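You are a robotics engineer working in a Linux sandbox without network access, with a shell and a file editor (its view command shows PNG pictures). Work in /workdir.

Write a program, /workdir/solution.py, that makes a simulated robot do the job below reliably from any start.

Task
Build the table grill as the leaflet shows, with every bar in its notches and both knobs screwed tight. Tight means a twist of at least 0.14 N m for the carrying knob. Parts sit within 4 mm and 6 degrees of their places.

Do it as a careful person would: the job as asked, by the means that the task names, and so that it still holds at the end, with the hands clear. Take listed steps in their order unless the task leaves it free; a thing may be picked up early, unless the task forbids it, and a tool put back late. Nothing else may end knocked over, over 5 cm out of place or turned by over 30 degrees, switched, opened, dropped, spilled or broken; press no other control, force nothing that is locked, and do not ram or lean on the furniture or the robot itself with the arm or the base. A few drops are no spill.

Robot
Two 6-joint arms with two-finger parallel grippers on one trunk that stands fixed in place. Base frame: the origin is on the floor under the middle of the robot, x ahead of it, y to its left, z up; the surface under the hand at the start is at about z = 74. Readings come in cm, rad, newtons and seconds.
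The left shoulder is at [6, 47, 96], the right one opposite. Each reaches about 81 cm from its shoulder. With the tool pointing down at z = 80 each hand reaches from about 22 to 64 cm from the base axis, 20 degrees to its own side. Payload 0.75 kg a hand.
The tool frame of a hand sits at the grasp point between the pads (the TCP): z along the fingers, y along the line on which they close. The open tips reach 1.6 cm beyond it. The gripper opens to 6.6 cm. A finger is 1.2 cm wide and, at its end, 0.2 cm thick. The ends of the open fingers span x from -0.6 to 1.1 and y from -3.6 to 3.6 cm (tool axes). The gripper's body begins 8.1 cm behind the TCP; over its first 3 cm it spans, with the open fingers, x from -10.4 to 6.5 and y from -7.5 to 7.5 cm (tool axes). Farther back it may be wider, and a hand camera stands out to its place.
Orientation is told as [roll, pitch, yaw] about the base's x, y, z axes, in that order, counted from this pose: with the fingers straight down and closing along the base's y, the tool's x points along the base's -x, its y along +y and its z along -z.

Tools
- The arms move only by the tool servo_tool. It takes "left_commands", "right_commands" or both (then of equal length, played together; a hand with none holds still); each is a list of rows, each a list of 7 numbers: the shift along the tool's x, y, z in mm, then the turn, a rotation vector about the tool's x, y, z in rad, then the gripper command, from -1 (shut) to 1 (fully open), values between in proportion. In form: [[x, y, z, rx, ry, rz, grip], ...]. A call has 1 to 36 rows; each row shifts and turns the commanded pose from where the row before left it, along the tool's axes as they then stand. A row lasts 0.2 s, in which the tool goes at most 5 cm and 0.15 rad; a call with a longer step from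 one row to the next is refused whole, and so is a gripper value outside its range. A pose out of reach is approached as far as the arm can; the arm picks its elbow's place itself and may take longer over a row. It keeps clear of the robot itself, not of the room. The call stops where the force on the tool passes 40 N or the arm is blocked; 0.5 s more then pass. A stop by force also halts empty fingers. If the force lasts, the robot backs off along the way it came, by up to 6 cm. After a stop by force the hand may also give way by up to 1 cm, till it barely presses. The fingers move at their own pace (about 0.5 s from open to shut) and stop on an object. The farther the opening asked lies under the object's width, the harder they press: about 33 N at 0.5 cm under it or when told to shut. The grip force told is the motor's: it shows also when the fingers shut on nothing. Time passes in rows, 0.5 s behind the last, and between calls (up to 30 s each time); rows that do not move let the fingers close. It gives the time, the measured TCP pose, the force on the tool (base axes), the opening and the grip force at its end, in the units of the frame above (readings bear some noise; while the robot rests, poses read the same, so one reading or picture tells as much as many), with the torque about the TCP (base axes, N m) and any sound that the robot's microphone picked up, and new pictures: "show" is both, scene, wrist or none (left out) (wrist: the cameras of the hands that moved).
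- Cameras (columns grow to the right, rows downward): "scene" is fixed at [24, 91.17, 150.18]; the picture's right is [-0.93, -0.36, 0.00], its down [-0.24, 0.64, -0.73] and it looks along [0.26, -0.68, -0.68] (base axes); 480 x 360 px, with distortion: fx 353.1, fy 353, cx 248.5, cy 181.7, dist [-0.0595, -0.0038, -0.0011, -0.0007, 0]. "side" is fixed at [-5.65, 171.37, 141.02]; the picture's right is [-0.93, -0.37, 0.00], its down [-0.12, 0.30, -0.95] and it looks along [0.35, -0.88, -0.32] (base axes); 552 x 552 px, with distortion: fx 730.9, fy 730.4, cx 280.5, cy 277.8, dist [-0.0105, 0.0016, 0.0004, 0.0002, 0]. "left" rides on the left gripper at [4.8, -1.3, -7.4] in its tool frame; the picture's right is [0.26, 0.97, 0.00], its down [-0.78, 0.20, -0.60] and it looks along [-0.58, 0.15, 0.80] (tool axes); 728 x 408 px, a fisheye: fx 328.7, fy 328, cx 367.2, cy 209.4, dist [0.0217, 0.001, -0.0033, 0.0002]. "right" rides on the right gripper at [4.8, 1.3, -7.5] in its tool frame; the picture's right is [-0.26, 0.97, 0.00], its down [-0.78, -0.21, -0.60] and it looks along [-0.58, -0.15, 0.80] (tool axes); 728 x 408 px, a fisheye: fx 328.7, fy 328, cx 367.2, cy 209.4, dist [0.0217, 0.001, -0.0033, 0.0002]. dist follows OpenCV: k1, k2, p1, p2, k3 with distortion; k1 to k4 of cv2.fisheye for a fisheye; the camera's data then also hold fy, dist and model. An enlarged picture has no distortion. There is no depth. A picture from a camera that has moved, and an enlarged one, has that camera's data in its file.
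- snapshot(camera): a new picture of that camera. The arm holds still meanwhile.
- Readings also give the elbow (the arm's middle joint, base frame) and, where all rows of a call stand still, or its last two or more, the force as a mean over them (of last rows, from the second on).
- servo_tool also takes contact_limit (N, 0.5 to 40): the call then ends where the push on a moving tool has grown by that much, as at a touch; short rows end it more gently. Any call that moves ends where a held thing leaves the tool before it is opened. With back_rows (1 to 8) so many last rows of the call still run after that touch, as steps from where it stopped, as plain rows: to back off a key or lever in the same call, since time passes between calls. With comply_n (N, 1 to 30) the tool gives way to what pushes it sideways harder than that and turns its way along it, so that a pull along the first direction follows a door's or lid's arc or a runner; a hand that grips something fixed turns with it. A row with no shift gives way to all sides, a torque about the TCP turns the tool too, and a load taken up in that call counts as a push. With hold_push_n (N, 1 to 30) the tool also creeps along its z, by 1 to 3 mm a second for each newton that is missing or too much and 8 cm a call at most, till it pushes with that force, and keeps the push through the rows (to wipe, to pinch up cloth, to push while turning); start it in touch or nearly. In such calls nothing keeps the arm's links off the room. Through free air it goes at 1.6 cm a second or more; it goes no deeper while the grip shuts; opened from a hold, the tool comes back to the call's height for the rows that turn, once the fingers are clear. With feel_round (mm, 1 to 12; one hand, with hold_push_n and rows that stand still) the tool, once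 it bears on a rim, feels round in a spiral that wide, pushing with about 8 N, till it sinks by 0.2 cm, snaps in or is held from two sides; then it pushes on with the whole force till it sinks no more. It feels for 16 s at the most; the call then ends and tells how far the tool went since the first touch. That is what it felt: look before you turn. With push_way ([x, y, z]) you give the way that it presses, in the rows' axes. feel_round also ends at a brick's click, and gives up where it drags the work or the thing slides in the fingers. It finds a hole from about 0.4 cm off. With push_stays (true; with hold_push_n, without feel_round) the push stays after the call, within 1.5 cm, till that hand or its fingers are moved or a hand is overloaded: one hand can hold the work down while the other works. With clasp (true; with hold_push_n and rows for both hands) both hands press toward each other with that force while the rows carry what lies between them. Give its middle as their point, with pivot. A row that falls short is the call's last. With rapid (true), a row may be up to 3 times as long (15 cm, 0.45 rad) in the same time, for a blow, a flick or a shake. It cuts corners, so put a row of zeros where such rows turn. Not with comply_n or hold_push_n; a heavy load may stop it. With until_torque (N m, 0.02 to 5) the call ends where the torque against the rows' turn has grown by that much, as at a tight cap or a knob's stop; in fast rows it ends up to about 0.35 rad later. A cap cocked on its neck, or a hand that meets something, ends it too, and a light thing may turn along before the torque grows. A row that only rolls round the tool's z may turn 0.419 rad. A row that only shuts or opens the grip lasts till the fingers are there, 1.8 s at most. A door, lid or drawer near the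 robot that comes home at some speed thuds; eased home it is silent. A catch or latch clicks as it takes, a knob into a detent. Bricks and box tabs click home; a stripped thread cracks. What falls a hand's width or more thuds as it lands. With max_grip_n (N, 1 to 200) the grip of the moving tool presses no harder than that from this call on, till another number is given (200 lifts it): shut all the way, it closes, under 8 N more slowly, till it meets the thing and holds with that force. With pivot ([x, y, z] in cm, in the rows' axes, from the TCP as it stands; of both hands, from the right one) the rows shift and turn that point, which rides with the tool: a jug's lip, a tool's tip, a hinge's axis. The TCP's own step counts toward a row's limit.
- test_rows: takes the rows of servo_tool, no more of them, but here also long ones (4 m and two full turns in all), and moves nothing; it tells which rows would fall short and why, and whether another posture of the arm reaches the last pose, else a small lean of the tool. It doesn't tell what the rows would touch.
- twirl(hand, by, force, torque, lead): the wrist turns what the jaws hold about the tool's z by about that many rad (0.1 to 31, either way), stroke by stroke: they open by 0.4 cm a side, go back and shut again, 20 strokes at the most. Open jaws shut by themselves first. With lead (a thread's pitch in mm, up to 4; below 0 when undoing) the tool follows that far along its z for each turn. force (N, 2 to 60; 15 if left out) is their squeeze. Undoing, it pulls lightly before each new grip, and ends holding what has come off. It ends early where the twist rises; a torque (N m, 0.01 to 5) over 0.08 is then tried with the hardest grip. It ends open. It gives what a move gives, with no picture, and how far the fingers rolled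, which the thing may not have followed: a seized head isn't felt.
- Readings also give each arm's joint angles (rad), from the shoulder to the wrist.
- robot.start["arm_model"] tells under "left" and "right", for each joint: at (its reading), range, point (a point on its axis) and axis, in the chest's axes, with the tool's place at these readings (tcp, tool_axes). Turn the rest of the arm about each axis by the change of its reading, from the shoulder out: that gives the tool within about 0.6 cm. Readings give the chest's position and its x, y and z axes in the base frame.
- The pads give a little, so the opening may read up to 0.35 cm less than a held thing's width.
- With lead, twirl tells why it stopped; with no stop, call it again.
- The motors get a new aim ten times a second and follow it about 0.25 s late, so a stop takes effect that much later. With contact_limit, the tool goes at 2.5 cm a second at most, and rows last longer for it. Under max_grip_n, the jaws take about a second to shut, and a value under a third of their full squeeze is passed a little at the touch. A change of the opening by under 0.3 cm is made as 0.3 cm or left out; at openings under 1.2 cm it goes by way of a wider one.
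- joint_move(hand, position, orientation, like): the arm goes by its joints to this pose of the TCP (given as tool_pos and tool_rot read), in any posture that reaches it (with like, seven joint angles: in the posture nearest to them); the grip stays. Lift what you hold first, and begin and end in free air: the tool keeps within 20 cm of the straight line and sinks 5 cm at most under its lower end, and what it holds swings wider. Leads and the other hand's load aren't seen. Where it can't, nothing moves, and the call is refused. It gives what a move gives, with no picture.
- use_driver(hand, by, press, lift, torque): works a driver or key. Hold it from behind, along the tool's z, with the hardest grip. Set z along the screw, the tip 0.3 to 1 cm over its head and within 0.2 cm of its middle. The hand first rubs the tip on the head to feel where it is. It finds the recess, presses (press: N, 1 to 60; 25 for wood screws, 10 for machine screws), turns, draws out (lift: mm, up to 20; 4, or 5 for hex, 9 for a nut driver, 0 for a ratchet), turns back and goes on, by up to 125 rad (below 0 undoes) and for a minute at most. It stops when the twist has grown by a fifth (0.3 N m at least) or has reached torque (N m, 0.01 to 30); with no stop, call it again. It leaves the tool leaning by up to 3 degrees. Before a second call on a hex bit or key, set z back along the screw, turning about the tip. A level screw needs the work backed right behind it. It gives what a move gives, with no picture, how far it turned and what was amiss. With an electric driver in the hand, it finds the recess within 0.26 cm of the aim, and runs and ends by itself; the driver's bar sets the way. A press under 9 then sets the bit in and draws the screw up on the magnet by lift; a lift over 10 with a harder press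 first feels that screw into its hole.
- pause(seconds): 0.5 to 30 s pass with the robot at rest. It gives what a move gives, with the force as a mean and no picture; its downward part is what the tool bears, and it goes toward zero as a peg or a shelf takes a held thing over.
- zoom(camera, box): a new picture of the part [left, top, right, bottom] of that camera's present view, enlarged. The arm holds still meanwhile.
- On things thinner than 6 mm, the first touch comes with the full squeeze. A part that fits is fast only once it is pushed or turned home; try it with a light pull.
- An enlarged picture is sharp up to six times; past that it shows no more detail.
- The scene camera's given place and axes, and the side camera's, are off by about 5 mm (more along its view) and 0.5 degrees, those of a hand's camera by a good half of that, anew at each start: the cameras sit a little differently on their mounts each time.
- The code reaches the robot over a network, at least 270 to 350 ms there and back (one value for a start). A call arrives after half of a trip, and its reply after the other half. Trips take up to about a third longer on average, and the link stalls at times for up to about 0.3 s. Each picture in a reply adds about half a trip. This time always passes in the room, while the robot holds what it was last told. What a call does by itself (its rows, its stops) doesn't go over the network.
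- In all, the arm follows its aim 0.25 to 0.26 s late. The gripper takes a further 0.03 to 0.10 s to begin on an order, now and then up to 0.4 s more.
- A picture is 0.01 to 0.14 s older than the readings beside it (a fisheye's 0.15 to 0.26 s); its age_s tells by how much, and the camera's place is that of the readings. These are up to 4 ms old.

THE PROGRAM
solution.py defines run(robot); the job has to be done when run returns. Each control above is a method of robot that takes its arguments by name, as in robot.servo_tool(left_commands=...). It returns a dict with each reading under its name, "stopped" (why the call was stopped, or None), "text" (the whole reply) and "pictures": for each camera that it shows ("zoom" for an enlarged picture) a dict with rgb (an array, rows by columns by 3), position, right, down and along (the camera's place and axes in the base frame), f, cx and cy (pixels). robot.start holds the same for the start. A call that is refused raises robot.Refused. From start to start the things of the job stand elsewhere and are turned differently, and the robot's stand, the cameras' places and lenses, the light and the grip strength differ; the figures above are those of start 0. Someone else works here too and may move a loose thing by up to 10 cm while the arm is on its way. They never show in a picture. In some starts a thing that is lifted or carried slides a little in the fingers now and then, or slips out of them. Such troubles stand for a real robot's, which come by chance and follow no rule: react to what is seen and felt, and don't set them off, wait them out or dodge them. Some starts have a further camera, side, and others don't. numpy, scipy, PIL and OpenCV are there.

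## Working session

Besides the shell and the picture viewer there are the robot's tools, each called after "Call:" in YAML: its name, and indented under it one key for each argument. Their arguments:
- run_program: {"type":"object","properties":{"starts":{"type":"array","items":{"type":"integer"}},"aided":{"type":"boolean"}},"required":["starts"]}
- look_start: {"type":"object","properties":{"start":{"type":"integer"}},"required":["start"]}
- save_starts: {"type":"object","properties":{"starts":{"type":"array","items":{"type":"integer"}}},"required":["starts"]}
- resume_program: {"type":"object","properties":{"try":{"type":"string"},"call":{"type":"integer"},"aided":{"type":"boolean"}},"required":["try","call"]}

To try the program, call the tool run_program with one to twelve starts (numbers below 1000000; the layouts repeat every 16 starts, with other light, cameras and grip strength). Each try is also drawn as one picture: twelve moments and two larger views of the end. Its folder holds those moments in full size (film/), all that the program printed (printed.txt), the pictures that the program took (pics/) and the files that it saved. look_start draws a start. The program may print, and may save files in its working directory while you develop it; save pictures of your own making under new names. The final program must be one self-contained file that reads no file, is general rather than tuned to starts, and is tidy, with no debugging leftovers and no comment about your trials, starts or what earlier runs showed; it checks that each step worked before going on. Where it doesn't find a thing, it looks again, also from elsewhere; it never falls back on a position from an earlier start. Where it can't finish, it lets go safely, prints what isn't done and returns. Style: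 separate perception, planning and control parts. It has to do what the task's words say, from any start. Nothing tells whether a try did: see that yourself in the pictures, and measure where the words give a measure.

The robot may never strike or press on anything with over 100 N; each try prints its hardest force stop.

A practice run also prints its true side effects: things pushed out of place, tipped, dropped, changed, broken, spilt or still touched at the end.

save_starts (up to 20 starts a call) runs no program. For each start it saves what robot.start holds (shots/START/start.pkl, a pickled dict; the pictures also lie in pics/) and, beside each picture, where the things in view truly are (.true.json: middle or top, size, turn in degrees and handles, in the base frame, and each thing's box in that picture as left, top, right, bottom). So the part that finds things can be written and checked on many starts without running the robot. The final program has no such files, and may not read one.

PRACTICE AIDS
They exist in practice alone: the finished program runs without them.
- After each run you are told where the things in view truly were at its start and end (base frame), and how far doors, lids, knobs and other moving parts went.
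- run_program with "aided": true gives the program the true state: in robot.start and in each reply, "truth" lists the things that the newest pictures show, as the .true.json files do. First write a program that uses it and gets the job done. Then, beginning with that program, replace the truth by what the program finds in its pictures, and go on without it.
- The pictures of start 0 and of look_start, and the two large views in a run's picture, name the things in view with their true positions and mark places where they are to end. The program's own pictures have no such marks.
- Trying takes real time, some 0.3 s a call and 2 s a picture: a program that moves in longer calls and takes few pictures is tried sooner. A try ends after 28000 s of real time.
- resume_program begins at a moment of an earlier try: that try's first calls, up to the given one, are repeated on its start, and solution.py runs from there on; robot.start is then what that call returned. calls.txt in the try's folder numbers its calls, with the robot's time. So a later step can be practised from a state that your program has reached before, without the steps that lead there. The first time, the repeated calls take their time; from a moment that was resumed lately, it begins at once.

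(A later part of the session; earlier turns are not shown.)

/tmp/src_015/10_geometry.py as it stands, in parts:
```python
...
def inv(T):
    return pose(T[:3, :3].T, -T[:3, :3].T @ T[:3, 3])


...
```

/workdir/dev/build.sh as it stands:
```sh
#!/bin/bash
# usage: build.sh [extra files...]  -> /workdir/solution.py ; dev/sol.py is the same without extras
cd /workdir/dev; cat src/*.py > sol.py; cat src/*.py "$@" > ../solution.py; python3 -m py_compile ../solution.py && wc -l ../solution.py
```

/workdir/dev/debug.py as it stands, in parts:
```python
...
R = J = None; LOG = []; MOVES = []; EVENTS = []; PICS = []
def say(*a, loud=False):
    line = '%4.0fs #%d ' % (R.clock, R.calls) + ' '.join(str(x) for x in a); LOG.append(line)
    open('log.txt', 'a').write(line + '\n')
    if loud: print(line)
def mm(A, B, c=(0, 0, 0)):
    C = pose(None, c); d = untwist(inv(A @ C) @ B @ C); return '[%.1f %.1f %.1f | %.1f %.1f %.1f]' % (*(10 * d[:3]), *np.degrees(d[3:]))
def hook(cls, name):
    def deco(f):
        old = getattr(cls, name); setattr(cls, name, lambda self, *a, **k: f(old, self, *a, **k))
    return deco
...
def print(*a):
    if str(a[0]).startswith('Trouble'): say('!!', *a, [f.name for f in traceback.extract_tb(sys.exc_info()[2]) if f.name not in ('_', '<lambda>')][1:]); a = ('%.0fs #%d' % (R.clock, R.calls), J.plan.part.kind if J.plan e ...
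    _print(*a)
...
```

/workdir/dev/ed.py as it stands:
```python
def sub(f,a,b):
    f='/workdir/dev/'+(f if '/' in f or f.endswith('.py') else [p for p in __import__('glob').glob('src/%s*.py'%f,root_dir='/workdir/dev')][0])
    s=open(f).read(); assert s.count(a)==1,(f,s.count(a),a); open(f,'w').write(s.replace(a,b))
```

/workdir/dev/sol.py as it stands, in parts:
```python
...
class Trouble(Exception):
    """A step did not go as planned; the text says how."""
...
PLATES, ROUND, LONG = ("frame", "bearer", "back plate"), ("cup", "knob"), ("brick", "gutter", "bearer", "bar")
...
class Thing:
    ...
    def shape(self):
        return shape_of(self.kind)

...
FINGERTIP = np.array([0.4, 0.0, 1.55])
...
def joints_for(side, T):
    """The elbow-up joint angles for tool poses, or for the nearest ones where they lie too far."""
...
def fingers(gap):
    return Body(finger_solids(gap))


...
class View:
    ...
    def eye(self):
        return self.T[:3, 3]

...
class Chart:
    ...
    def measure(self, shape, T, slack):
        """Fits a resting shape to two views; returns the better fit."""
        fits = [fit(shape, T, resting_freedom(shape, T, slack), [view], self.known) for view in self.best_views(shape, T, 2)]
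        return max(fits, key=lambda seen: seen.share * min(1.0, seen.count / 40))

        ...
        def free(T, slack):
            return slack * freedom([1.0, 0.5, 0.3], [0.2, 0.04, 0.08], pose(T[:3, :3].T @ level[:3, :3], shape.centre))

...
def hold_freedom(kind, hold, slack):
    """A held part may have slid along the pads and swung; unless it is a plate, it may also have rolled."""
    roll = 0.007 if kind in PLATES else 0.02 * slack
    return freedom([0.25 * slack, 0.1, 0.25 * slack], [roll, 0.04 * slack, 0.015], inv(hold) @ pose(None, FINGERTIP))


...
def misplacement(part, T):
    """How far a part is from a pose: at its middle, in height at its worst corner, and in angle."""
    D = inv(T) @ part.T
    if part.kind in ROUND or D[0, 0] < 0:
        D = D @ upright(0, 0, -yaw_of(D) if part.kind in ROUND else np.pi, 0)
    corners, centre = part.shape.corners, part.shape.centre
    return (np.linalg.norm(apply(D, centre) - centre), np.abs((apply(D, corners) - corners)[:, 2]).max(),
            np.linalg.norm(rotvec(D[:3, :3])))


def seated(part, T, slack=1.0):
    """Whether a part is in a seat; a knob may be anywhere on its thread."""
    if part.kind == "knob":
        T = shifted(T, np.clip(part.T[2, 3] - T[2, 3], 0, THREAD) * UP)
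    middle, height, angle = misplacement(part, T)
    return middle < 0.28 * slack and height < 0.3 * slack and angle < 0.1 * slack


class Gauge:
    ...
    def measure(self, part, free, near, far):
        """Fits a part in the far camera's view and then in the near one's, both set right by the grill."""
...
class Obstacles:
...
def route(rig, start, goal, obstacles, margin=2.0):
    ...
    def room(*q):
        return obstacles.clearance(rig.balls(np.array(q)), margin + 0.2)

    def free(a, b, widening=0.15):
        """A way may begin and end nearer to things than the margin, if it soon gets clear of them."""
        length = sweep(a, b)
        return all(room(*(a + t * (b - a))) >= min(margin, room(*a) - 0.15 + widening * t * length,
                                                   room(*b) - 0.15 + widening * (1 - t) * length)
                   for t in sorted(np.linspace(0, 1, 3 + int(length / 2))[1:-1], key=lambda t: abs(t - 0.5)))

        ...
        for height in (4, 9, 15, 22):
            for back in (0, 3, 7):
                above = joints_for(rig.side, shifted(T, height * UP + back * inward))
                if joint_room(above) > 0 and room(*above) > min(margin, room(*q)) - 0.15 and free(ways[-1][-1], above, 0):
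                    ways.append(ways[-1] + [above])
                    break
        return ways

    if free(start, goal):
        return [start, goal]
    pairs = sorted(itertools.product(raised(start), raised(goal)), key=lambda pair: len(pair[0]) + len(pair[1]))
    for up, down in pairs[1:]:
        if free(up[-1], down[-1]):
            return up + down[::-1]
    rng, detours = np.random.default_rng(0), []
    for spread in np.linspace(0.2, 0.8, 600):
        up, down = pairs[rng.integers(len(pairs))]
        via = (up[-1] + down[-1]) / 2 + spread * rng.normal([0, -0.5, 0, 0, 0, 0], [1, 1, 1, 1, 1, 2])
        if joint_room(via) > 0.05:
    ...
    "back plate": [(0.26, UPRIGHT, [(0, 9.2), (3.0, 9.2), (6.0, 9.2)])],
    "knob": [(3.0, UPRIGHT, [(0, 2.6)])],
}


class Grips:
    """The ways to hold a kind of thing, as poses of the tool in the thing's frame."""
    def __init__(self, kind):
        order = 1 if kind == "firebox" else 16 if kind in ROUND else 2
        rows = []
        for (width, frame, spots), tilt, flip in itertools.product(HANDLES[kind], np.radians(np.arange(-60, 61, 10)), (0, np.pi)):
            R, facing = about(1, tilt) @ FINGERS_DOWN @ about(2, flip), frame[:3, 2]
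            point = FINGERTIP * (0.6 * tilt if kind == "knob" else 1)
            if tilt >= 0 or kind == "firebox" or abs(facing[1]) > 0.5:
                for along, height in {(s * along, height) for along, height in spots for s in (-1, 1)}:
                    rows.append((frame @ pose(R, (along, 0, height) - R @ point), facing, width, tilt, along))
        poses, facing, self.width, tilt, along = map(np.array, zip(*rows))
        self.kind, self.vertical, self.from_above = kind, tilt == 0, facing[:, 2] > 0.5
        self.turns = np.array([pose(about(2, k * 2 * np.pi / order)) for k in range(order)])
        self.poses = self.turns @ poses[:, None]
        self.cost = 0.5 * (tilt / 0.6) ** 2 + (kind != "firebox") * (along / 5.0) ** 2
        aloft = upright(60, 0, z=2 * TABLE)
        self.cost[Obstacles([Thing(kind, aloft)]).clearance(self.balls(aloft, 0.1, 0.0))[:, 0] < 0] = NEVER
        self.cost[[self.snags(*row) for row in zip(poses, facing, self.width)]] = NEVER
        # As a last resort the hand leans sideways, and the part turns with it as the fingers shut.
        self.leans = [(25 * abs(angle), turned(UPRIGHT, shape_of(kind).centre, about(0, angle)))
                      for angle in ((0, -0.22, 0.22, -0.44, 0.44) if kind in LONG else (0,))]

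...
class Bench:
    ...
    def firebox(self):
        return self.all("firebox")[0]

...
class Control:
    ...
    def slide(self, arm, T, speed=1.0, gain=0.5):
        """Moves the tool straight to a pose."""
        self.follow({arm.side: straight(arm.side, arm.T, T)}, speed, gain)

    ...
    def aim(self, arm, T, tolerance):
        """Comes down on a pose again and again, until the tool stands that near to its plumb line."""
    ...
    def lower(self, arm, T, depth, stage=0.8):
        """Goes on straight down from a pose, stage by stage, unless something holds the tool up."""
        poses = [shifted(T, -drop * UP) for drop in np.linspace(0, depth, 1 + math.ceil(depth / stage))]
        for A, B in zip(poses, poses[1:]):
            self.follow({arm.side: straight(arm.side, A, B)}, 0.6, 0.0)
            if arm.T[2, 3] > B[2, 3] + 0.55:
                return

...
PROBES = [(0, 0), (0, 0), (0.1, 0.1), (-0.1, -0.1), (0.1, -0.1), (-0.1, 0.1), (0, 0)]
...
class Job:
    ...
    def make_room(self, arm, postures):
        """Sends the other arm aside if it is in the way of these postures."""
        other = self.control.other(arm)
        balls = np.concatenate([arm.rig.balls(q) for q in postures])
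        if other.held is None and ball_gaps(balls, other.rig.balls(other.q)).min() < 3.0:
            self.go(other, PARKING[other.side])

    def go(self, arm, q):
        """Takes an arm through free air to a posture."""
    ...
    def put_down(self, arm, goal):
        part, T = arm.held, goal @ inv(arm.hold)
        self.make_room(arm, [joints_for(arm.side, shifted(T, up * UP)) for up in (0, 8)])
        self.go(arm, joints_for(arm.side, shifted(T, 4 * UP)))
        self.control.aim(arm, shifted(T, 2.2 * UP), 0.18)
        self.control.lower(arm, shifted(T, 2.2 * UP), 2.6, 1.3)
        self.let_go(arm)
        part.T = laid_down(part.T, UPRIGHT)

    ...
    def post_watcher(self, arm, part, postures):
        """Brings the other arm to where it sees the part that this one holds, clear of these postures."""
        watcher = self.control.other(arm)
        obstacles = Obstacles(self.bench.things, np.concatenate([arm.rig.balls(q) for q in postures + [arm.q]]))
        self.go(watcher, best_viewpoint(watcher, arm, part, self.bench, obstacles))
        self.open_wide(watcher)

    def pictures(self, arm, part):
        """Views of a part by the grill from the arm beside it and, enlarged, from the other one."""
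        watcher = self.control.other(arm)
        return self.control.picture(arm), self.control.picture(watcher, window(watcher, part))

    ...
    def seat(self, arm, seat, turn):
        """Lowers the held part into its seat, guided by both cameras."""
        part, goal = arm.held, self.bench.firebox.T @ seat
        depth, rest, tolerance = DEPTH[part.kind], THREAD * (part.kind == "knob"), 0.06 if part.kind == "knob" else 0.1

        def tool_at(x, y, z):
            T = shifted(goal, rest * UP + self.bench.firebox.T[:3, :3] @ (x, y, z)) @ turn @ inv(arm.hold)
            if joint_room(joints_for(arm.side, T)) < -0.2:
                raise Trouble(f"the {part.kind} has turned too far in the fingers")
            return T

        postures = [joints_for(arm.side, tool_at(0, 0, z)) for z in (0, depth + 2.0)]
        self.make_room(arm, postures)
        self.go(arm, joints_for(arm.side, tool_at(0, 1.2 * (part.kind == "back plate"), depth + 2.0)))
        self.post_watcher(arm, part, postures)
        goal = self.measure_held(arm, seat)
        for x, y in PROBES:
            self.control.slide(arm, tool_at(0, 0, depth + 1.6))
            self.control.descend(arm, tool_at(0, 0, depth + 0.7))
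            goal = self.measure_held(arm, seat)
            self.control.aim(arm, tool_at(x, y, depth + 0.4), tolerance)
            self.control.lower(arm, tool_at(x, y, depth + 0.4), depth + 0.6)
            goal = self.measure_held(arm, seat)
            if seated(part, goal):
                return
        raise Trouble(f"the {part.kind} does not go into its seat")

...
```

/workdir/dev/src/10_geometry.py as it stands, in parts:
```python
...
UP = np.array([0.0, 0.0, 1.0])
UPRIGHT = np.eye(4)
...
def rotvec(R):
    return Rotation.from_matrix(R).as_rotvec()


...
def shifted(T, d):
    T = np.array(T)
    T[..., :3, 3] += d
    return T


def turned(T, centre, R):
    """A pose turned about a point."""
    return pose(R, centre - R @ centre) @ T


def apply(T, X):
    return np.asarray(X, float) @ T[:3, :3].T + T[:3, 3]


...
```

```bash
cd /workdir/dev; cat > c2.py <<'E'
import re,glob,sys
for f in sorted(glob.glob('/workdir/runs/0[2-9][0-9]_*/log.txt')):
    run=f.split('/')[-2]
    if run<sys.argv[1]: continue
    cur=None; prev=''; out=[]
    for l in open(f):
        m=re.search(r'== (\w+(?: plate)?) (left|right) from .* to seat (\[.*?\]) tilt (\d+) tip \[ *(\S+)',l)
        if m: cur=[]; out.append((m[1],m[3],m[4],m[5],cur))
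        elif '==' in l: cur=None
        elif ' gauge ' in l and cur is not None and ' lower ' in prev: cur.append(l.split(' gauge ')[1].split()[0]+':'+l.split('seat ')[1].strip())
        prev=l
    for o in out:
        if len(o[4])>1: print(run,*o[:4],*o[4][:5])
E
python3 c2.py 022; sed -n 1,58p src/20_models.py
```

```text
022_start52 frame [-12.05   0.  ] 40 -2.1 94:[-0.2 1.0 19.8 | -0.7 -0.3 0.0] 98:[0.9 2.9 25.4 | 0.2 -0.0 0.4] 102:[0.1 -0.4 -0.4 | 0.1 0.3 0.1]
022_start52 bearer [ 0.  -4.8] 0 0. 129:[0.5 -0.3 1.9 | -0.2 0.6 0.0] 133:[-0.7 -0.3 1.3 | 0.2 0.7 0.2]
022_start58 bar [-5.4  0. ] 30 -2. 178:[-2.9 0.5 0.1 | 0.3 -0.1 0.1] 182:[0.3 0.4 0.1 | 0.2 -0.2 0.0]
022_start62 cup [ 0.  -9.1] 30 0. 55:[0.7 -1.5 7.9 | -0.6 0.2 -0.1] 59:[-0.0 0.2 0.1 | -0.5 0.3 -0.2]
024_start52 bearer [0.  4.8] 0 0. 96:[-1.0 1.0 4.8 | -0.0 2.4 -0.4] 100:[-0.5 0.3 0.5 | -0.0 0.2 0.1]
024_start64 cup [ 0.  -9.1] 0 0. 58:[0.3 0.7 7.5 | 1.6 2.3 1.0] 62:[-0.4 0.6 1.0 | 0.1 0.0 0.5]
024_start64 back plate [0.   8.14] 30 -3. 188:[-5.0 -2.1 11.1 | -0.3 6.8 0.2] 192:[1.5 -0.2 22.1 | 0.9 0.2 0.3] 196:[0.0 -1.6 -0.1 | 0.0 0.2 0.1]
024_start65 cup [ 0.  -9.1] 20 0. 59:[0.2 1.1 7.8 | 0.2 0.1 0.3] 63:[0.2 0.9 7.6 | 0.1 -0.1 0.4] 67:[-0.0 -0.9 0.8 | 0.1 0.3 0.1]
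025_start66 back plate [0.   8.14] 30 0. 184:[-0.6 -4.0 -0.2 | -4.7 0.0 -0.1] 188:[1.4 0.1 13.5 | -4.1 1.9 -0.1] 192:[-0.7 -3.5 0.1 | -4.7 -0.2 -0.1] 196:[-2.7 -1.0 0.4 | 0.2 0.3 -0.1] 200:[0.3 -3.6 -0.5 | -4.1 0.3 -0.1]
025_start70 cup [ 0.  -9.1] 10 0. 59:[1.4 0.3 5.4 | 0.2 5.6 -0.3] 63:[-0.8 -0.5 0.8 | -0.1 -0.2 -0.1]
025_start73 brick [0. 0.] 10 0. 50:[-6.6 3.5 6.4 | 6.5 3.1 -0.8] 54:[-0.1 -0.2 -1.0 | 0.9 -0.1 0.1]
026_start76 bearer [0.  4.8] 10 0. 127:[-4.5 0.1 7.8 | -0.1 0.1 -0.0] 131:[-0.8 -0.4 1.9 | 0.3 1.0 0.1] 135:[0.3 0.3 -0.3 | -0.3 0.1 0.1]
026_start77 bearer [0.  4.8] 0 0. 105:[-1.3 1.2 5.0 | -0.1 2.3 -0.3] 109:[-0.6 -0.0 -0.2 | -0.1 -0.1 0.1]
026_start80 frame [-12.05   0.  ] 30 -3.6 108:[0.9 0.2 1.5 | 0.0 2.0 -0.1] 112:[1.4 0.7 1.6 | -0.1 2.0 0.1] 116:[2.7 1.4 10.9 | -1.1 3.5 -0.0]
026_start82 back plate [0.   8.14] 30 0. 193:[2.5 3.9 12.5 | -0.2 2.7 -0.0] 197:[-0.5 0.5 0.1 | 0.3 0.0 0.1]
026_start83 brick [7.2 0. ] 10 -3. 40:[0.8 1.3 2.3 | -1.7 -0.0 0.0] 44:[1.1 1.2 2.6 | -1.7 -0.3 0.0] 48:[1.0 0.9 1.5 | -1.4 -1.1 0.4] 52:[1.0 1.4 2.5 | -1.5 -0.0 0.1] 56:[0.7 0.1 -0.3 | -1.4 0.1 0.1]
026_start83 bearer [ 0.  -4.8] 0 0. 128:[0.6 -0.6 5.0 | -0.1 -2.3 -0.3] 132:[0.6 0.4 -0.2 | -0.3 0.1 0.1]


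# ======================================================================================
# Models of the things.  Each stands upright on its origin with its length along x; the
# firebox has its grease ring toward -y.
# ======================================================================================

def plate(polygons, thickness):
    return [prism(polygon, -thickness / 2, thickness / 2, 1) for polygon in polygons]


def firebox_solids():
    solids = [box(-11.4, 11.4, -7, 7, 2.0, 2.4), cone(2.07, 2.07, 2.0, 2.4, (0, -9.1))]
    solids += socket(0, 0, 11.1, 6.7, 0.3, 2.4, 4.2, 0.08, 0.13)
    solids += socket(0, 8.14, 10.05, 0.18, 0.3, 2.0, 4.6, 0.14, 0.24)
    solids += lathe([(1.67, 2.4), (2.07, 2.4), (2.07, 3.4), (1.82, 3.4), (1.67, 3.25)], (0, -9.1))
    for x in (-7.2, 0, 7.2):
        solids += socket(x, 0, 2.67, 5.57, 0.315, 2.4, 3.0, 0.15, 0.22)
    for s in (-1, 1):
        solids += socket(s * 12.05, 0, 0.25, 6.55, 0.3, 2.0, 5.0, 0.15, 0.25)
        solids += [box(s * 6.2, s * 6.8, *rest) for rest in (
            (-7.78, -7.0, 2.0, 6.6), (-10.18, -6.82, 6.6, 7.18), (-10.18, -9.68, 7.18, 8.18), (-7.32, -6.82, 7.18, 8.18))]
        solids += [box(s * 9.7, s * 11.1, t * 5.4, t * 6.8, 0, 2.0) for t in (-1, 1)]
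    return solids


def brick_solids():
    return [box(-5.5, 5.5, -2.6, 2.6, 0, 2.6)]


def cup_solids():
    return [cone(1.48, 1.6, 0, 0.12), cone(1.6, 1.6, 0.12, 0.45)] + lathe([(1.32, 0.45), (1.6, 0.45), (1.6, 3.2), (1.32, 3.2)])


def gutter_solids():
    floor = [box(*sides, 0, 0.12) for s in (-1, 1) for sides in ((s * 0.6, s * 10, -1.1, 1.1), (-1, 1, s * 0.6, s * 1.1))]
    drain = lathe([(0.4, 0), (0.9, 0), (0.9, 0.12), (0.4, 0.12)], n=12)
    return floor + drain + socket(0, 0, 9.85, 0.95, 0.15, 0.12, 1.7, 0.001, 0.01)


def frame_solids():
    ear = [(5.06, 6.5), (6.5, 6.5), (6.5, 7.5), (5.18, 7.5), (5.06, 7.3)]
    return plate([[(-6.5, 0.3), (-6.2, 0), (6.2, 0), (6.5, 0.3), (6.5, 6.5), (-6.5, 6.5)], ear, mirrored(ear),
                  [(-4.54, 6.5), (4.54, 6.5), (4.54, 7.3), (4.42, 7.5), (-4.42, 7.5), (-4.54, 7.3)],
                  [(-2.6, 7.5), (2.6, 7.5), (0.9, 9.2), (-0.9, 9.2)]], 0.4) + [
        cone(0.7, 0.7, 9.1, 9.6), cone(0.29, 0.29, 9.6, 10.8)]


def bearer_solids():
    foot = [(12.44, 0), (13.1, 0), (13.1, 0.8), (12.31, 0.8), (12.31, 0.15)]
    end = [(9, 1.6), (13.1, 1.6), (13.1, 2.4), (9.8, 2.4)]
    teeth = [[(x - 1.8, 1.6), (x + 1.8, 1.6), (x + 1, 2.4), (x - 1, 2.4)] for x in (-7.2, -3.6, 0, 3.6, 7.2)]
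    return plate([[(-13.1, 0.8), (13.1, 0.8), (13.1, 1.6), (-13.1, 1.6)], foot, mirrored(foot), end, mirrored(end),
                  [(-11.66, 0), (11.66, 0), (11.79, 0.15), (11.79, 0.8), (-11.79, 0.8), (-11.79, 0.15)]] + teeth, 0.4)


def bar_solids():
    slope = [(0, 0.3), (0.9, 1.2), (0.69, 1.29), (0, 0.6)]
```

```bash
cd /workdir/dev; export OMP_NUM_THREADS=1; cat src/62_drag.py | sed -n 1,128p; (python3 dry.py $(ls ../runs | grep "^01[01]_start" | head -8) > dry_a0.txt & python3 dry.py $(ls ../runs | grep "^01[01]_start" | tail -n +9) > dry_b0.txt; wait); cat dry_a0.txt dry_b0.txt | sed 's/ bar[^ ]*//g; s/ bri[^ ]*//g'
```

```text
# ======================================================================================
# Planning: where the firebox is to stand so that the arms reach all its seats, and how
# both hands drag it there
# ======================================================================================

@dataclass
class Drag:
    """The poses that the firebox passes, and each hand's row among its grips."""
    path: np.ndarray
    rows: dict


@lru_cache(None)
def seat_crowding():
    """For each kind and seat, what the grill built so far adds to the cost of each grip."""
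    F = upright(100, 0)
    built, costs = [Thing("firebox", F)], {}
    for kind, seats in STEPS:
        grips, new = grips_of(kind), [Thing(kind, F @ seat) for seat in seats]
        built += new
        costs[kind] = [grips.crowding(part.T, Obstacles([thing for thing in built if thing is not part]), PLAY_TO_LEAVE)
                       for part in new]
    return costs


def seat_costs(kind, poses):
    """The costs of leaving a part, by [pose of the firebox, seat]; they rise steeply where no reach is to spare."""
    grips = grips_of(kind)
    strains = [grips.strain(poses @ seat, 0.06) for seat in dict(STEPS)[kind]]
    return np.stack([grips.to_seat(strain * np.maximum(strain, 1) + crowding) for strain, crowding in zip(strains, seat_crowding()[kind])], 1)


def building_costs(bench, poses):
    """For each pose of the firebox, what all the transfers would cost."""
    total, kinds = np.zeros(len(poses)), ["firebox"] + [kind for kind, _ in STEPS]
    for kind in sorted(kinds[1:], key=lambda kind: kind not in PLATES):
        later = Obstacles([thing for thing in bench.things if thing.kind not in kinds[:kinds.index(kind) + 1]])
        takes = [grips_of(kind).to_take(part.T, later) for part in bench.loose(kind)]
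        takes = [take if take.min() < NEVER else 0 * take for take in takes]
        alive = np.flatnonzero(total < NEVER)
        for n, leaves in zip(alive, seat_costs(kind, poses[alive])[:, bench.vacant(kind)] if takes else ()):
            costs = pair_costs(kind, takes, leaves)[1]
            total[n] += costs[linear_sum_assignment(costs)].sum()
    return total


def drag_paths(A, B):
    """Some ways over the table from one pose to another: straight, or bowed, and turning early or late."""
    a, b, turn = A[:2, 3], B[:2, 3], wrap(yaw_of(B) - yaw_of(A))
    steps = np.linspace(0, 1, 3 + int(max(np.linalg.norm(b - a), 14 * abs(turn)) / 1.5))
    for bow, power in itertools.product(((0, 0), (0, 3), (-3, 0), (0, -3), (0, 6)), (1.0, 2.5, 0.5)):
        yield np.array([upright(*(a + t * (b - a) + 4 * t * (1 - t) * np.array(bow)), yaw_of(A) + turn * t ** power) for t in steps])


def handles_for(path, obstacles):
    """The cost and the rows of two grips, far enough apart, in which the hands can take the firebox along a path."""
    grips = grips_of("firebox")
    costs = (grips.cost[:, None] + grips.strain(path, 0.1).max(0))[..., 0]
    if costs.min(1).max() < NEVER:
        for doubt, most in ((0.03, NEVER), (0.1, 5.0)):
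            costs += np.max([grips.crowding(T, obstacles, PLAY_TO_TAKE, doubt)[:, 0] for T in path], 0).clip(0, most)
        tips = grips.poses[:, 0, :3, 3]
        apart = np.linalg.norm(tips[:, None] - tips, axis=2)
        costs = costs[0, :, None] + costs[1] + 0.1 * np.maximum(24 - apart, 0) + 0.3 * np.linalg.norm(
            tips[:, None, :2] + tips[:, :2], axis=2) / 2 + NEVER * (apart < 15)
        for rows in cheapest(costs, 40):
            left, right = ([arm_balls(side, joints_for(side, T @ grips.poses[row, 0]), 3.0) for T in path[::3]]
                           for side, row in zip(SIDES, rows))
            if all(ball_gaps(a, b).min() > 3.0 for a, b in zip(left, right)):
                return costs[rows], dict(zip(SIDES, rows))
    return NEVER, None


def too_near(distances, path, margin=1.5):
    room = room_on(distances, "firebox", path)
    return room.min() < min(margin, room[0] - 0.1)


def plan_drag(bench):
    """The drag that makes the building easiest, or None where the firebox had best stay."""
    start = laid_down(bench.firebox.T, UPRIGHT)
    loose = [thing for thing in bench.things if thing.kind in dict(STEPS) and thing.carrier is None]
    fixed = [thing for thing in bench.but(bench.firebox, *loose) if thing.carrier is not bench.firebox]
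    free = np.minimum(MAP_X[:, None] - STAND.high[0], distance_map(fixed))
    distances = [distance_map([thing]) for thing in loose]
    poses = np.array([upright(x, y, yaw_of(start) + turn) for x, y, turn in itertools.product(
        range(28, 52, 2), range(-14, 13, 2), np.radians(np.arange(-104, 105, 8)))])
    room = np.minimum(room_on(free, "firebox", poses), room_on(bench.table, "firebox", poses, 1.0) - 0.7)
    poses, room = poses[room > 1.0], room[room > 1.0]
    efforts = [2.0 + 0.05 * np.linalg.norm(T[:3, 3] - start[:3, 3]) + abs(wrap(yaw_of(T) - yaw_of(start))) for T in poses]
    costs = building_costs(bench, poses) + efforts + 2.0 * (room_on(bench.table, "firebox", poses) < 0.5) + 5 * np.maximum(2.2 - room, 0)
    handling = 0.3 * handles_for(start[None], Obstacles(fixed))[0] + 0.7
    least = costs + handling + sum(RELAY * (room_on(distance, "firebox", poses) < 1.5) for distance in distances)
    best, plan = building_costs(bench, start[None])[0], None
    for n in np.argsort(least)[:200]:
        for path in drag_paths(start, poses[n]) if least[n] < min(best, 0.2 * NEVER) else ():
            in_the_way = [thing for thing, distance in zip(loose, distances) if too_near(distance, path)]
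            cost = costs[n] + RELAY * len(in_the_way)
            if cost + handling < best and not too_near(free, path, min(1.5, room[n])) and room_on(bench.table, "firebox", path, 1.0).min() > 1.7:
                gripping, rows = handles_for(path, Obstacles(bench.but(bench.firebox, *in_the_way)))
                if rows and cost + 0.3 * gripping < best:
                    best, plan = cost + 0.3 * gripping, Drag(path, rows)
    return plan


def next_errand(bench, path):
    """A transfer that is due before the building: of a part that lies in the firebox's way, or will be out of reach."""
    kinds = [kind for kind, _ in STEPS]
    grill = [Thing("firebox", path[-1])] + [Thing(kind, path[-1] @ seat) for kind, seats in STEPS for seat in seats]
    ghosts = grill + [Thing("firebox", T) for T in path[:-1:2]]
    for kind in ("knob", "cup", "gutter", "brick", "bar"):
        parts, leaves = bench.loose(kind), seat_costs(kind, path[-1:])[0, bench.vacant(kind)]
        if not parts:
            continue
        built = ["firebox"] + kinds[:kinds.index(kind) + 1]
        by_then = Obstacles([thing for thing in grill if thing.kind in built] + [thing for thing in bench.things if thing.kind not in built])
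        blocking = [part.carrier is None and too_near(distance_map([part]), path) for part in parts]
        takes = [bench.taking(part) if blocks else grips_of(kind).to_take(part.T, by_then) for part, blocks in zip(parts, blocking)]
        direct, costs = pair_costs(kind, takes, leaves)
        for i, j in zip(*linear_sum_assignment(np.where(np.c_[blocking], costs.clip(RELAY), costs))):
            if blocking[i] or takes[i].min() >= NEVER or (kind in ROUND and direct[i, j] >= NEVER):
                take = bench.taking(parts[i])
                plan = bench.to_spot(parts[i], take, leaves[j], ghosts) or (blocking[i] and bench.to_spot(parts[i], take, None, ghosts))
                if plan:
                    return plan
    return None
start3 ok 53s way 5419 DRAG(38,0,-81) cupR10/0 gutR0/0 fraR0/2 fraR40/2 beaR10/4 beaR0/0 bacR30/0 knoR0/0 knoL10/0
start4 ok 57s way 5873 kno*L20/0 kno*R0/0 DRAG(38,-4,-95) cupL10/0 gutR0/2 fraR40/2 fraR0/2 beaR0/0 beaR0/0 bacR10/0 knoL0/0 knoR0/0
start16 ok 36s way 4512 cup*L10/0 DRAG(38,4,-75) cupL0/0 gutR10/0 fraR10/2 fraR50/4 fraR10/2 beaR20/4 beaR0/0 bacR40/3 knoR0/0 knoL0/0
start17 ok 58s way 5667 kno*R0/0 DRAG(34,-8,179) cupR10/0 gutR10/2 fraR10/2 fraR0/2 beaR0/0 beaR0/0 bacR0/0 knoR0/0 knoR0/0
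start18 ok 64s way 5000 kno*L20/0 cup*R10/0 DRAG(34,4,-77) cupR10/0 gutR10/0 fraR0/2 fraR40/6 beaR10/4 beaR0/0 bacR30/0 knoR0/0 knoL0/0
start19 ok 49s way 5581 DRAG(40,0,-81) cupR10/0 gutR10/0 fraR0/2 fraR40/4 beaR10/4 beaR0/0 bacR30/3 knoR0/0 knoL0/0
start21 ok 47s way 6274 kno*L20/0 kno*R30/1 cup*L10/0 DRAG(38,-2,-88) cupL10/0 gutR20/2 fraR40/2 fraR10/2 beaR10/4 beaR0/0 bacR20/0 knoL0/0 knoR0/0
start23 ok 48s way 5105 kno*L10/1 kno*R20/0 DRAG(34,2,-77) cupL10/0 gutR10/0 fraR0/2 fraR40/2 beaR10/4 beaR0/0 bacR30/0 knoR0/0 knoL0/0
start24 ok 81s way 5048 kno*R10/0 cup*R10/0 DRAG(36,-12,-167) cupR10/0 gutR0/0 fraR10/2 fraR10/2 beaR0/0 beaR0/0 bacR0/0 knoR0/0 knoR0/0
start25 ok 73s way 5175 cup*R10/0 DRAG(34,0,-83) cupR10/0 gutR10/2 fraR10/2 fraR40/2 beaR10/0 beaR0/0 bacR20/0 knoR0/0 knoR30/0
start26 ok 69s way 5313 kno*R10/0 cup*R10/0 DRAG(36,-10,-177) cupR10/0 gutR10/0 fraR10/2 fraR0/2 beaR0/0 beaR0/0 bacR0/0 knoR10/0 knoR0/0
start27 ok 62s way 6538 kno*L20/0 cup*R0/0 DRAG(38,-6,-94) cupR0/0 gutR10/2 fraR30/2 fraR0/2 beaR0/0 beaR0/0 bacR10/0 knoL0/0 knoR0/0
start30 ok 38s way 5297 kno*L10/0 kno*R20/0 DRAG(38,4,-74) cupR10/0 gutR10/0 fraR10/2 fraR50/2 beaR20/4 beaR0/0 bacR40/3 knoR0/0 knoL0/0
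start31 ok 52s way 5697 kno*R10/0 cup*R10/0 DRAG(34,-8,2) cupR10/0 gutR0/0 fraR0/2 fraR0/2 beaR0/0 beaR0/0 bacR0/0 knoR20/0 knoR0/0
```

```bash
cd /workdir/dev; export OMP_NUM_THREADS=1; cat > e2.py <<'E'
from ed import sub
sub('60','''        self.cost = 0.5 * (tilt / 0.6) ** 2 + (kind != "firebox") * (along / 5.0) ** 2''','''        self.cost = 0.5 * (tilt / 0.6) ** 2 + (along / LEVER.get(kind, 5.0)) ** 2''')
sub('60','''    "knob": [(3.0, UPRIGHT, [(0, 2.6)])],
}
''','''    "knob": [(3.0, UPRIGHT, [(0, 2.6)])],
}
# How far from its middle a thing is readily held; heavy plates swing in the fingers.
LEVER = {"firebox": np.inf, "frame": 2.5, "back plate": 4.0}
''')
sub('45','''    return (np.linalg.norm(apply(D, centre) - centre), np.abs((apply(D, corners) - corners)[:, 2]).max(),
            np.linalg.norm(rotvec(D[:3, :3])))
''','''    return apply(D, centre) - centre, np.abs((apply(D, corners) - corners)[:, 2]).max(), np.linalg.norm(rotvec(D[:3, :3]))
''')
sub('45','''def seated(part, T, slack=1.0):
    """Whether a part is in a seat; a knob may be anywhere on its thread."""''','''def seated(part, T, slack=1.0, drop=0.3):
    """Whether a part is in a seat, or has no more than this drop to go; a knob may be anywhere on its thread."""''')
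sub('45','''    return middle < 0.28 * slack and height < 0.3 * slack and angle < 0.1 * slack''','''    return np.linalg.norm(middle * [1, 1, 0.3 / drop]) < 0.28 * slack and height < drop * slack and angle < 0.1 * slack''')
sub('80','''        for x, y in PROBES:''','''        for attempt, (x, y) in enumerate(PROBES):''')
sub('80','''            if seated(part, goal):
                return''','''            if seated(part, goal, drop=max(0.3, depth * (0.35 if attempt else 0.2))):
                return''')
sub('50','''    if free(start, goal):
        return [start, goal]
''','''    if room(*goal) < -0.6:
        return None
    if free(start, goal):
        return [start, goal]
''')
sub('80','''        part, T = arm.held, goal @ inv(arm.hold)
        self.make_room(arm, [joints_for(arm.side, shifted(T, up * UP)) for up in (0, 8)])
        self.go(arm, joints_for(arm.side, shifted(T, 4 * UP)))
        self.control.aim(arm, shifted(T, 2.2 * UP), 0.18)
        self.control.lower(arm, shifted(T, 2.2 * UP), 2.6, 1.3)
''','''        """Sets the held part down; a plate that has swung far in the fingers is righted by what it comes down on."""
        part, T = arm.held, goal @ inv(arm.hold)
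        swing = (arm.hold @ self.plan.grip)[:3, :3]
        if part.kind in PLATES and np.linalg.norm(rotvec(swing)) > 0.25:
            T = turned(T, FINGERTIP, swing)
        droop = apply(goal, part.shape.corners)[:, 2].min() - apply(T @ arm.hold, part.shape.corners)[:, 2].min()
        self.make_room(arm, [joints_for(arm.side, shifted(T, up * UP)) for up in (0, 8)])
        self.go(arm, joints_for(arm.side, shifted(T, (4 + droop) * UP)))
        self.control.aim(arm, shifted(T, (2.2 + droop) * UP), 0.18)
        self.control.lower(arm, shifted(T, (2.2 + droop) * UP), 2.6 + droop, 1.3)
''')
E
python3 e2.py; grep -n -A6 "^def turned" src/10_geometry.py; ./build.sh debug.py pat.py;  ls ../runs | grep "^01[01]_start" | wc -l; (python3 dry.py $(ls ../runs | grep "^01[01]_start" | head -7) > dry_a1.txt & python3 dry.py $(ls ../runs | grep "^01[01]_start" | tail -n +8) > dry_b1.txt; wait); cat dry_a1.txt dry_b1.txt | sed 's/ bar[LR][^ ]*//g; s/ bri[LR][^ ]*//g'
```

```text
85:def turned(T, centre, R):
86-    """A pose turned about a point."""
87-    return pose(R, centre - R @ centre) @ T
88-
89-
90-def apply(T, X):
91-    return np.asarray(X, float) @ T[:3, :3].T + T[:3, 3]
2685 ../solution.py
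14
start3 ok 52s way 5419 DRAG(38,0,-81) cupR10/0 gutR0/0 fraR0/2 fraR40/2 beaR10/4 beaR0/0 bacR30/0 knoR0/0 knoL10/0
start4 ok 58s way 5873 kno*L20/0 kno*R0/0 bri*R20/2 DRAG(38,-4,-95) cupL10/0 gutR0/2 fraR40/2 fraR0/2 beaR0/0 beaR0/0 bacR10/0 knoL0/0 knoR0/0
start16 ok 37s way 4578 cup*L10/0 DRAG(38,4,-75) cupL0/0 gutR10/0 fraR10/2 fraR50/2 fraR10/2 beaR20/4 beaR0/0 bacR40/3 knoR0/0 knoL0/0
start17 ok 58s way 5667 kno*R0/0 bri*R10/0 DRAG(34,-8,179) cupR10/0 gutR10/2 fraR10/2 fraR0/2 beaR0/0 beaR0/0 bacR0/0 knoR0/0 knoR0/0
start18 ok 66s way 5599 kno*L20/0 cup*R10/0 bri*L10/0 DRAG(32,0,-85) cupR10/0 gutR10/0 fraR0/2 fraR40/2 beaR0/0 beaR0/0 bacR10/0 knoR0/0 knoL0/0
start19 ok 50s way 5858 DRAG(40,0,-81) cupR10/0 gutR10/0 fraR0/2 fraR50/2 beaR10/4 beaR0/0 bacR30/0 knoR0/0 knoL0/0
start21 ok 47s way 6274 kno*L20/0 kno*R30/1 cup*L10/0 DRAG(38,-2,-88) cupL10/0 gutR20/2 fraR40/2 fraR10/2 beaR10/4 beaR0/0 bacR20/0 knoL0/0 knoR0/0
start23 ok 52s way 5105 kno*L10/1 kno*R20/0 DRAG(34,2,-77) cupL10/0 gutR10/0 fraR0/2 fraR40/2 beaR10/4 beaR0/0 bacR30/0 knoR0/0 knoL0/0
start24 ok 77s way 5048 kno*R10/0 cup*R10/0 DRAG(36,-12,-167) cupR10/0 gutR0/0 fraR10/2 fraR10/2 beaR0/0 beaR0/0 bacR0/0 knoR0/0 knoR0/0
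start25 ok 72s way 5175 cup*R10/0 bri*L10/0 DRAG(34,0,-83) cupR10/0 gutR10/2 fraR10/2 fraR40/2 beaR10/0 beaR0/0 bacR20/0 knoR0/0 knoR30/0
start26 ok 73s way 5313 kno*R10/0 cup*R10/0 DRAG(36,-10,-177) cupR10/0 gutR10/0 fraR10/2 fraR0/2 beaR0/0 beaR0/0 bacR0/0 knoR10/0 knoR0/0
start27 ok 60s way 6538 kno*L20/0 cup*R0/0 bri*R30/3 DRAG(38,-6,-94) cupR0/0 gutR10/2 fraR30/2 fraR0/2 beaR0/0 beaR0/0 bacR10/0 knoL0/0 knoR0/0
start30 ok 37s way 5297 kno*L10/0 kno*R20/0 DRAG(38,4,-74) cupR10/0 gutR10/0 fraR10/2 fraR50/2 beaR20/4 beaR0/0 bacR40/3 knoR0/0 knoL0/0
start31 ok 53s way 5697 kno*R10/0 cup*R10/0 DRAG(34,-8,2) cupR10/0 gutR0/0 fraR0/2 fraR0/2 beaR0/0 beaR0/0 bacR0/0 knoR20/0 knoR0/0
```

```bash
cd /workdir/dev; python3 - <<'E'
from ed import sub
sub('80','''            T = turned(T, FINGERTIP, swing)''','''            T = T @ turned(UPRIGHT, FINGERTIP, swing)''')
E
cat exp3.py | head -30; cat > exp4.py <<'E'

PATIENCE = 3
RESUME = '/workdir/runs/026_start80/state343.pkl'
LEVER["frame"] = 5.0
N = [0]
@hook(Job, 'seat')
def _(old, self, arm, seat, turn):
    N[0] += 1
    if N[0] == 1:
        for _ in range(8):
            self.control.slide(arm, shifted(arm.T, 3 * UP)); self.control.slide(arm, shifted(arm.T, -2 * UP)); R.pause(seconds=8)
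        self.go(arm, joints_for(arm.side, shifted(self.bench.firebox.T @ seat, 9 * UP) @ turn @ inv(arm.hold)))
        self.post_watcher(arm, arm.held, [])
        for _ in range(2):
            seen = self.gauge.measure(arm.held, hold_freedom('frame', arm.hold, 6.0), *self.pictures(arm, arm.held)); arm.held.T, arm.hold = seen.T, inv(arm.T) @ seen.T
        say('swing', mm(np.eye(4), arm.hold @ self.plan.grip), loud=True)
        self.plan.setbacks = 1
        raise Trouble('test')
    old(self, arm, seat, turn)
@hook(Job, 'carry_out')
def _(old, self, plan):
    if plan.part.kind == 'bearer': raise KeyError('enough')
    old(self, plan)
E
./build.sh debug.py exp4.py
```

```text
NAMES = {'fire brick': 'brick', 'notched bearer': 'bearer', 'grill bar': 'bar', 'grease cup': 'cup', 'grease gutter': 'gutter'}
SEEN = {}
@hook(Control, 'picture')
def _(old, self, *a):
    v = old(self, *a)
    for t in R.truth: SEEN[t['name'], round(t['centre'][0]), round(t['centre'][1])] = t
    return v
def work(job):
    job.survey(); b = job.bench; rng = np.random.default_rng(int(1000 * abs(job.arms['left'].read[0])))
    for kind, roll, h in (('bar', 1.0, 3), ('bar', 1.3, 5), ('bearer', 0.7, 2), ('cup', 1.1, 3), ('knob', 1.1, 3), ('gutter', 1.25, 4)):
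        try:
            part = min([t for t in b.loose(kind) if t.T[2, 2] > 0.99], key=lambda t: b.taking(t).min())
            plan = b.to_spot(part, b.taking(part)); job.take(plan); arm = job.arms[plan.side]; best = []
            for yaw, s, hh in itertools.product(np.arange(8) * np.pi / 4 if kind in ROUND else (0,), (-1, 1), (h, h + 2, h + 4)):
                T = shifted(plan.goal @ plan.turn @ pose(about(2, yaw) @ about(0, s * roll) @ about(2, -yaw)), hh * UP) @ inv(arm.hold); q = joints_for(arm.side, T)
                if joint_room(q) > 0.05 and job.obstacles(arm).clearance(arm.rig.balls(q)) > 1.0: best.append((hh + rng.random(), q))
            if not best: say('no way to topple', kind); job.put_down(arm, plan.origin); continue
            job.go(arm, min(best, key=lambda x: x[0])[1]); arm.held = None; job.control.set_fingers({arm.side: arm.width + 2.0})
            job.control.slide(arm, shifted(arm.T, 5 * UP - 3 * arm.T[:3, 2])); job.go(arm, PARKING[arm.side]); part.T = plan.goal @ pose(about(0, 0.3)); job.fallen.add(kind)
        except Trouble as t: print('Trouble: %s' % t); job.withdraw()
    SEEN.clear(); job.recover(); checkpoint()
    for t in SEEN.values():
        if t.get('tilt', 0) > 20: say('TRUE', t['name'], t['centre'], t['yaw'], t['tilt'])
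    for part in b.things:
        if part.T[2, 2] < 0.9: say('FOUND', part.kind, part.middle, part.T[:3, 2])
    for part in [t for t in b.things if t.T[2, 2] < 0.9]:
        g = grips_of(part.kind); take = b.taking(part); leave = np.zeros(take.shape[:2] + (len(g.turns),)) + NEVER * ~g.from_above[:, None]; t0 = time.process_time(); tilt = np.degrees(np.arccos(part.T[2, 2]))
        plan = b.to_spot(part, take, leave) or (part.kind in LONG and b.hand_to_hand(part, take, leave, UPRIGHT))
        if not plan: say('NO PLAN', part.kind, take.min(), loud=True); continue
2706 ../solution.py
```

Call:
resume_program:
  try: "026_start80"
  call: 343
  aided: true

```text
start 80: the program ran to its end; ended at 1149 s after 136 calls; force stops 0; side effects: none; picture: runs/027_start80/film.png
truly, at the start (base frame, cm): grill firebox middle [53.2, 4.9, 78.1], turned -91.0 degrees; fire brick middle [60.3, 56.4, 75.3], turned 64.0 degrees; fire brick middle [34.2, 30.7, 75.3], turned -71.0 degrees; fire brick middle [40.4, 22.0, 75.3], turned -91.0 degrees; end frame middle [54.5, -12.5, 80.4], turned -6.0 degrees; notched bearer middle [53.6, -21.0, 76.2], turned -6.0 degrees; end frame middle [54.0, -16.7, 80.4], turned -6.0 degrees; notched bearer middle [53.2, -25.0, 76.2], turned -6.0 degrees; grill bar middle [41.7, 43.7, 75.0], turned 69.0 degrees; grill bar middle [70.9, 48.5, 75.0], turned 93.0 degrees; grill bar middle [58.5, 38.0, 75.0], turned -93.0 degrees; grill bar middle [60.4, 33.0, 75.0], turned -99.0 degrees; grill bar middle [61.7, 26.9, 75.0], turned -90.0 degrees; grill bar middle [39.7, 54.4, 75.0], turned 82.0 degrees; grease cup middle [37.7, 1.6, 75.6], turned 165.0 degrees; grease gutter middle [55.5, -43.3, 74.8], turned -158.0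 degrees
truly, at the end (base frame, cm): grill firebox middle [37.2, 1.7, 78.1], turned -76.0 degrees; fire brick middle [38.5, 2.0, 77.7], turned 104.0 degrees; fire brick middle [40.3, -4.9, 77.7], turned 105.0 degrees; fire brick middle [36.7, 9.0, 77.7], turned 104.0 degrees; end frame middle [54.3, -18.3, 77.3], turned -7.0 degrees; notched bearer middle [53.6, -21.1, 76.2], turned -6.0 degrees; end frame middle [35.4, 13.7, 81.8], turned 15.0 degrees; notched bearer middle [53.2, -25.0, 76.2], turned -6.0 degrees; grill bar middle [41.7, 43.7, 75.0], turned 69.0 degrees; grill bar middle [70.9, 48.5, 75.0], turned 93.0 degrees; grill bar middle [58.5, 38.0, 75.0], turned -93.0 degrees; grill bar middle [60.4, 33.0, 75.0], turned -99.0 degrees; grill bar middle [61.7, 26.9, 75.0], turned -90.0 degrees; grill bar middle [39.7, 54.4, 75.0], turned 82.0 degrees; grease cup middle [29.7, -0.3, 78.0], turned -59.0 degrees; grease gutter middle [30.2, -0.1, 82.0], turned -75.0 degrees
 907s #41 swing [-0.8 -0.1 0.5 | 0.2 -3.5 0.2]
907s #41 frame Trouble: test.
915s #43 frame Trouble: the arm was stopped: stopped in row 7 (right hand): the arm was blocked; the commanded pose is now the measured one.
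1133s #132  Trouble: no arm can bring a frame to its place.
Not done: 1 x frame not in place, 2 x bearer not in place, 6 x bar not in place, 1 x back plate not in place, 2 x knob not in place.
1149s #136 end
real 384 s, 335 MB
```

```bash
cd /workdir/runs/027_start80; cut -c1-250 log.txt; tail -n +380 calls.txt | head -12 | cut -c1-200
```

```text
 759s #0 == frame right from [ 54.08 -12.58] to seat [-12.05   0.  ] tilt 30 tip [-3.6  0.   5.7] lean 0
 769s #3   locate 0 frame 0.88/144 [0.0 -0.0 0.2 | -0.1 -0.0 0.0]
 777s #7   aim [ 0.7 -0.7 -0.7] in 1
 782s #9   lower [-0.4  0.  -1. ] [0.5 0.4 0.9]
 783s #10   closed [0.36]
 907s #39   gauge 1 2 anch 0.71/700 0.68/418 0.77/227[0.1 0.3 -2.0 | 0.3 3.5 -0.1] 0.69/85[-0.2 -0.3 -0.2 | -0.0 -0.1 0.0] seat [0.6 -2.4 86.4 | -0.2 2.7 -0.1]
 907s #41   gauge 3 4 anch 0.70/700 0.70/424 0.79/227[-0.0 0.4 -0.1 | -0.1 0.1 -0.1] 0.73/88[-0.8 -0.3 -0.4 | 0.0 -0.2 0.0] seat [-0.3 -2.4 85.9 | -0.3 2.6 -0.1]
 907s #41 swing [-0.8 -0.1 0.5 | 0.2 -3.5 0.2]
 907s #41 !! Trouble: test. ['assemble', 'carry_out', 'deliver']
 907s #41 == recover
 915s #43 REPLY servo_tool stopped in row 7 (right hand): the arm was blocked; the commanded pose is now the measured one None
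 915s #43 !! Trouble: the arm was stopped: stopped in row 7 (right hand): the arm was blocked; the commanded pose is now the measured one. ['recover', 'put_down', 'go', 'follow']
 915s #43 == recover
 926s #48   aim [ 0.9 -0.6 -0.7] in 1
 931s #50   lower [1.6 1.8 5.3] [ 5.8  2.9 17.9]
1044s #101   inspect anchors 0.58 0.58 0.59 0.64 0.63 0.67
1044s #101   inspect brick 0.89/666 [-0.0 -0.8 0.0 | 0.0 0.4 179.8]
1044s #101   inspect brick 0.94/709 [0.5 0.7 -0.4 | 0.0 -1.1 -180.0]
1044s #101   inspect brick 0.93/753 [0.5 -0.2 -0.3 | 0.1 0.6 179.8]
1044s #101   inspect frame 0.65/892 [0.0 0.3 -0.7 | -0.0 -0.1 -0.2]
1044s #101   inspect cup 0.66/173 [0.1 0.1 0.4 | -0.1 0.6 -22.3]
1044s #101   inspect gutter 0.56/2236 [-0.4 0.0 0.7 | -0.4 -1.1 -179.9]
1044s #101   recovered firebox:1 brick:3 cup:1 gutter:1 frame:2 bearer:2 bar:6 back plate:1 knob:2 rack:1 leaflet:1
1044s #101 == frame right from [41.04 -9.84] to seat [-12.05   0.  ] tilt 40 tip [-2.1  0.   6. ] lean 0
1080s #103   locate 26 frame 0.80/117 [1.0 0.4 0.0 | -0.2 -0.4 0.1]
1088s #107   aim [1.3 1.1 1. ] in 1
1092s #109   lower [0.6 0.5 0.7] [0.7 0.8 1.4]
1094s #110   closed [0.39]
1106s #115   gauge 27 28 anch 0.64/599 0.69/439 0.85/219[-1.1 -0.4 0.5 | 0.6 -1.8 -0.1] 0.75/112[0.0 0.3 -0.1 | -0.2 -0.1 -0.1] seat [-4.9 -0.9 39.2 | -0.0 -1.0 0.2]
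1114s #120   gauge 29 30 anch 0.67/579 0.64/431 0.77/226[-0.2 -0.6 -0.3 | 0.4 -0.3 -0.2] 0.82/113[0.2 0.5 0.2 | -0.3 0.1 0.0] seat [0.1 0.1 31.5 | -0.5 -0.3 -0.0]
1119s #122   aim [ 0.5 -0.4  0.1] in 1
1127s #126   lower [-0.6  0.4 -1.8] [-0.4 -0.1 -2.9] [-0.1 -0.6 -4. ] [0.  0.3 1.8]
1127s #128   gauge 31 32 anch 0.75/429 0.63/601 0.71/161[-0.7 -0.1 0.1 | 0.2 -0.2 -0.2] 0.77/78[0.1 0.3 0.0 | 0.0 0.3 0.1] seat [0.1 0.8 -0.2 | 0.2 0.2 0.1]
1133s #132   gauge 33 34 anch 0.63/682 0.63/599 0.73/206[-0.2 -0.2 -0.1 | 0.0 -0.2 -0.1] 0.80/93[0.2 -0.0 0.2 | -0.2 0.1 0.0] seat [0.1 0.5 -0.0 | 0.0 0.0 0.1]
1133s #132 !! Trouble: no arm can bring a frame to its place. ['assemble', 'next_transfer']
1149s #136 end
380 906.7 s servo_tool
381 907.1 s snapshot
382 907.6 s zoom
383 910.0 s snapshot
384 910.5 s zoom
385 912.4 s servo_tool
386 914.6 s servo_tool
387 915.9 s servo_tool
388 918.7 s servo_tool
389 922.9 s servo_tool
390 924.1 s servo_tool
391 926.4 s servo_tool
```

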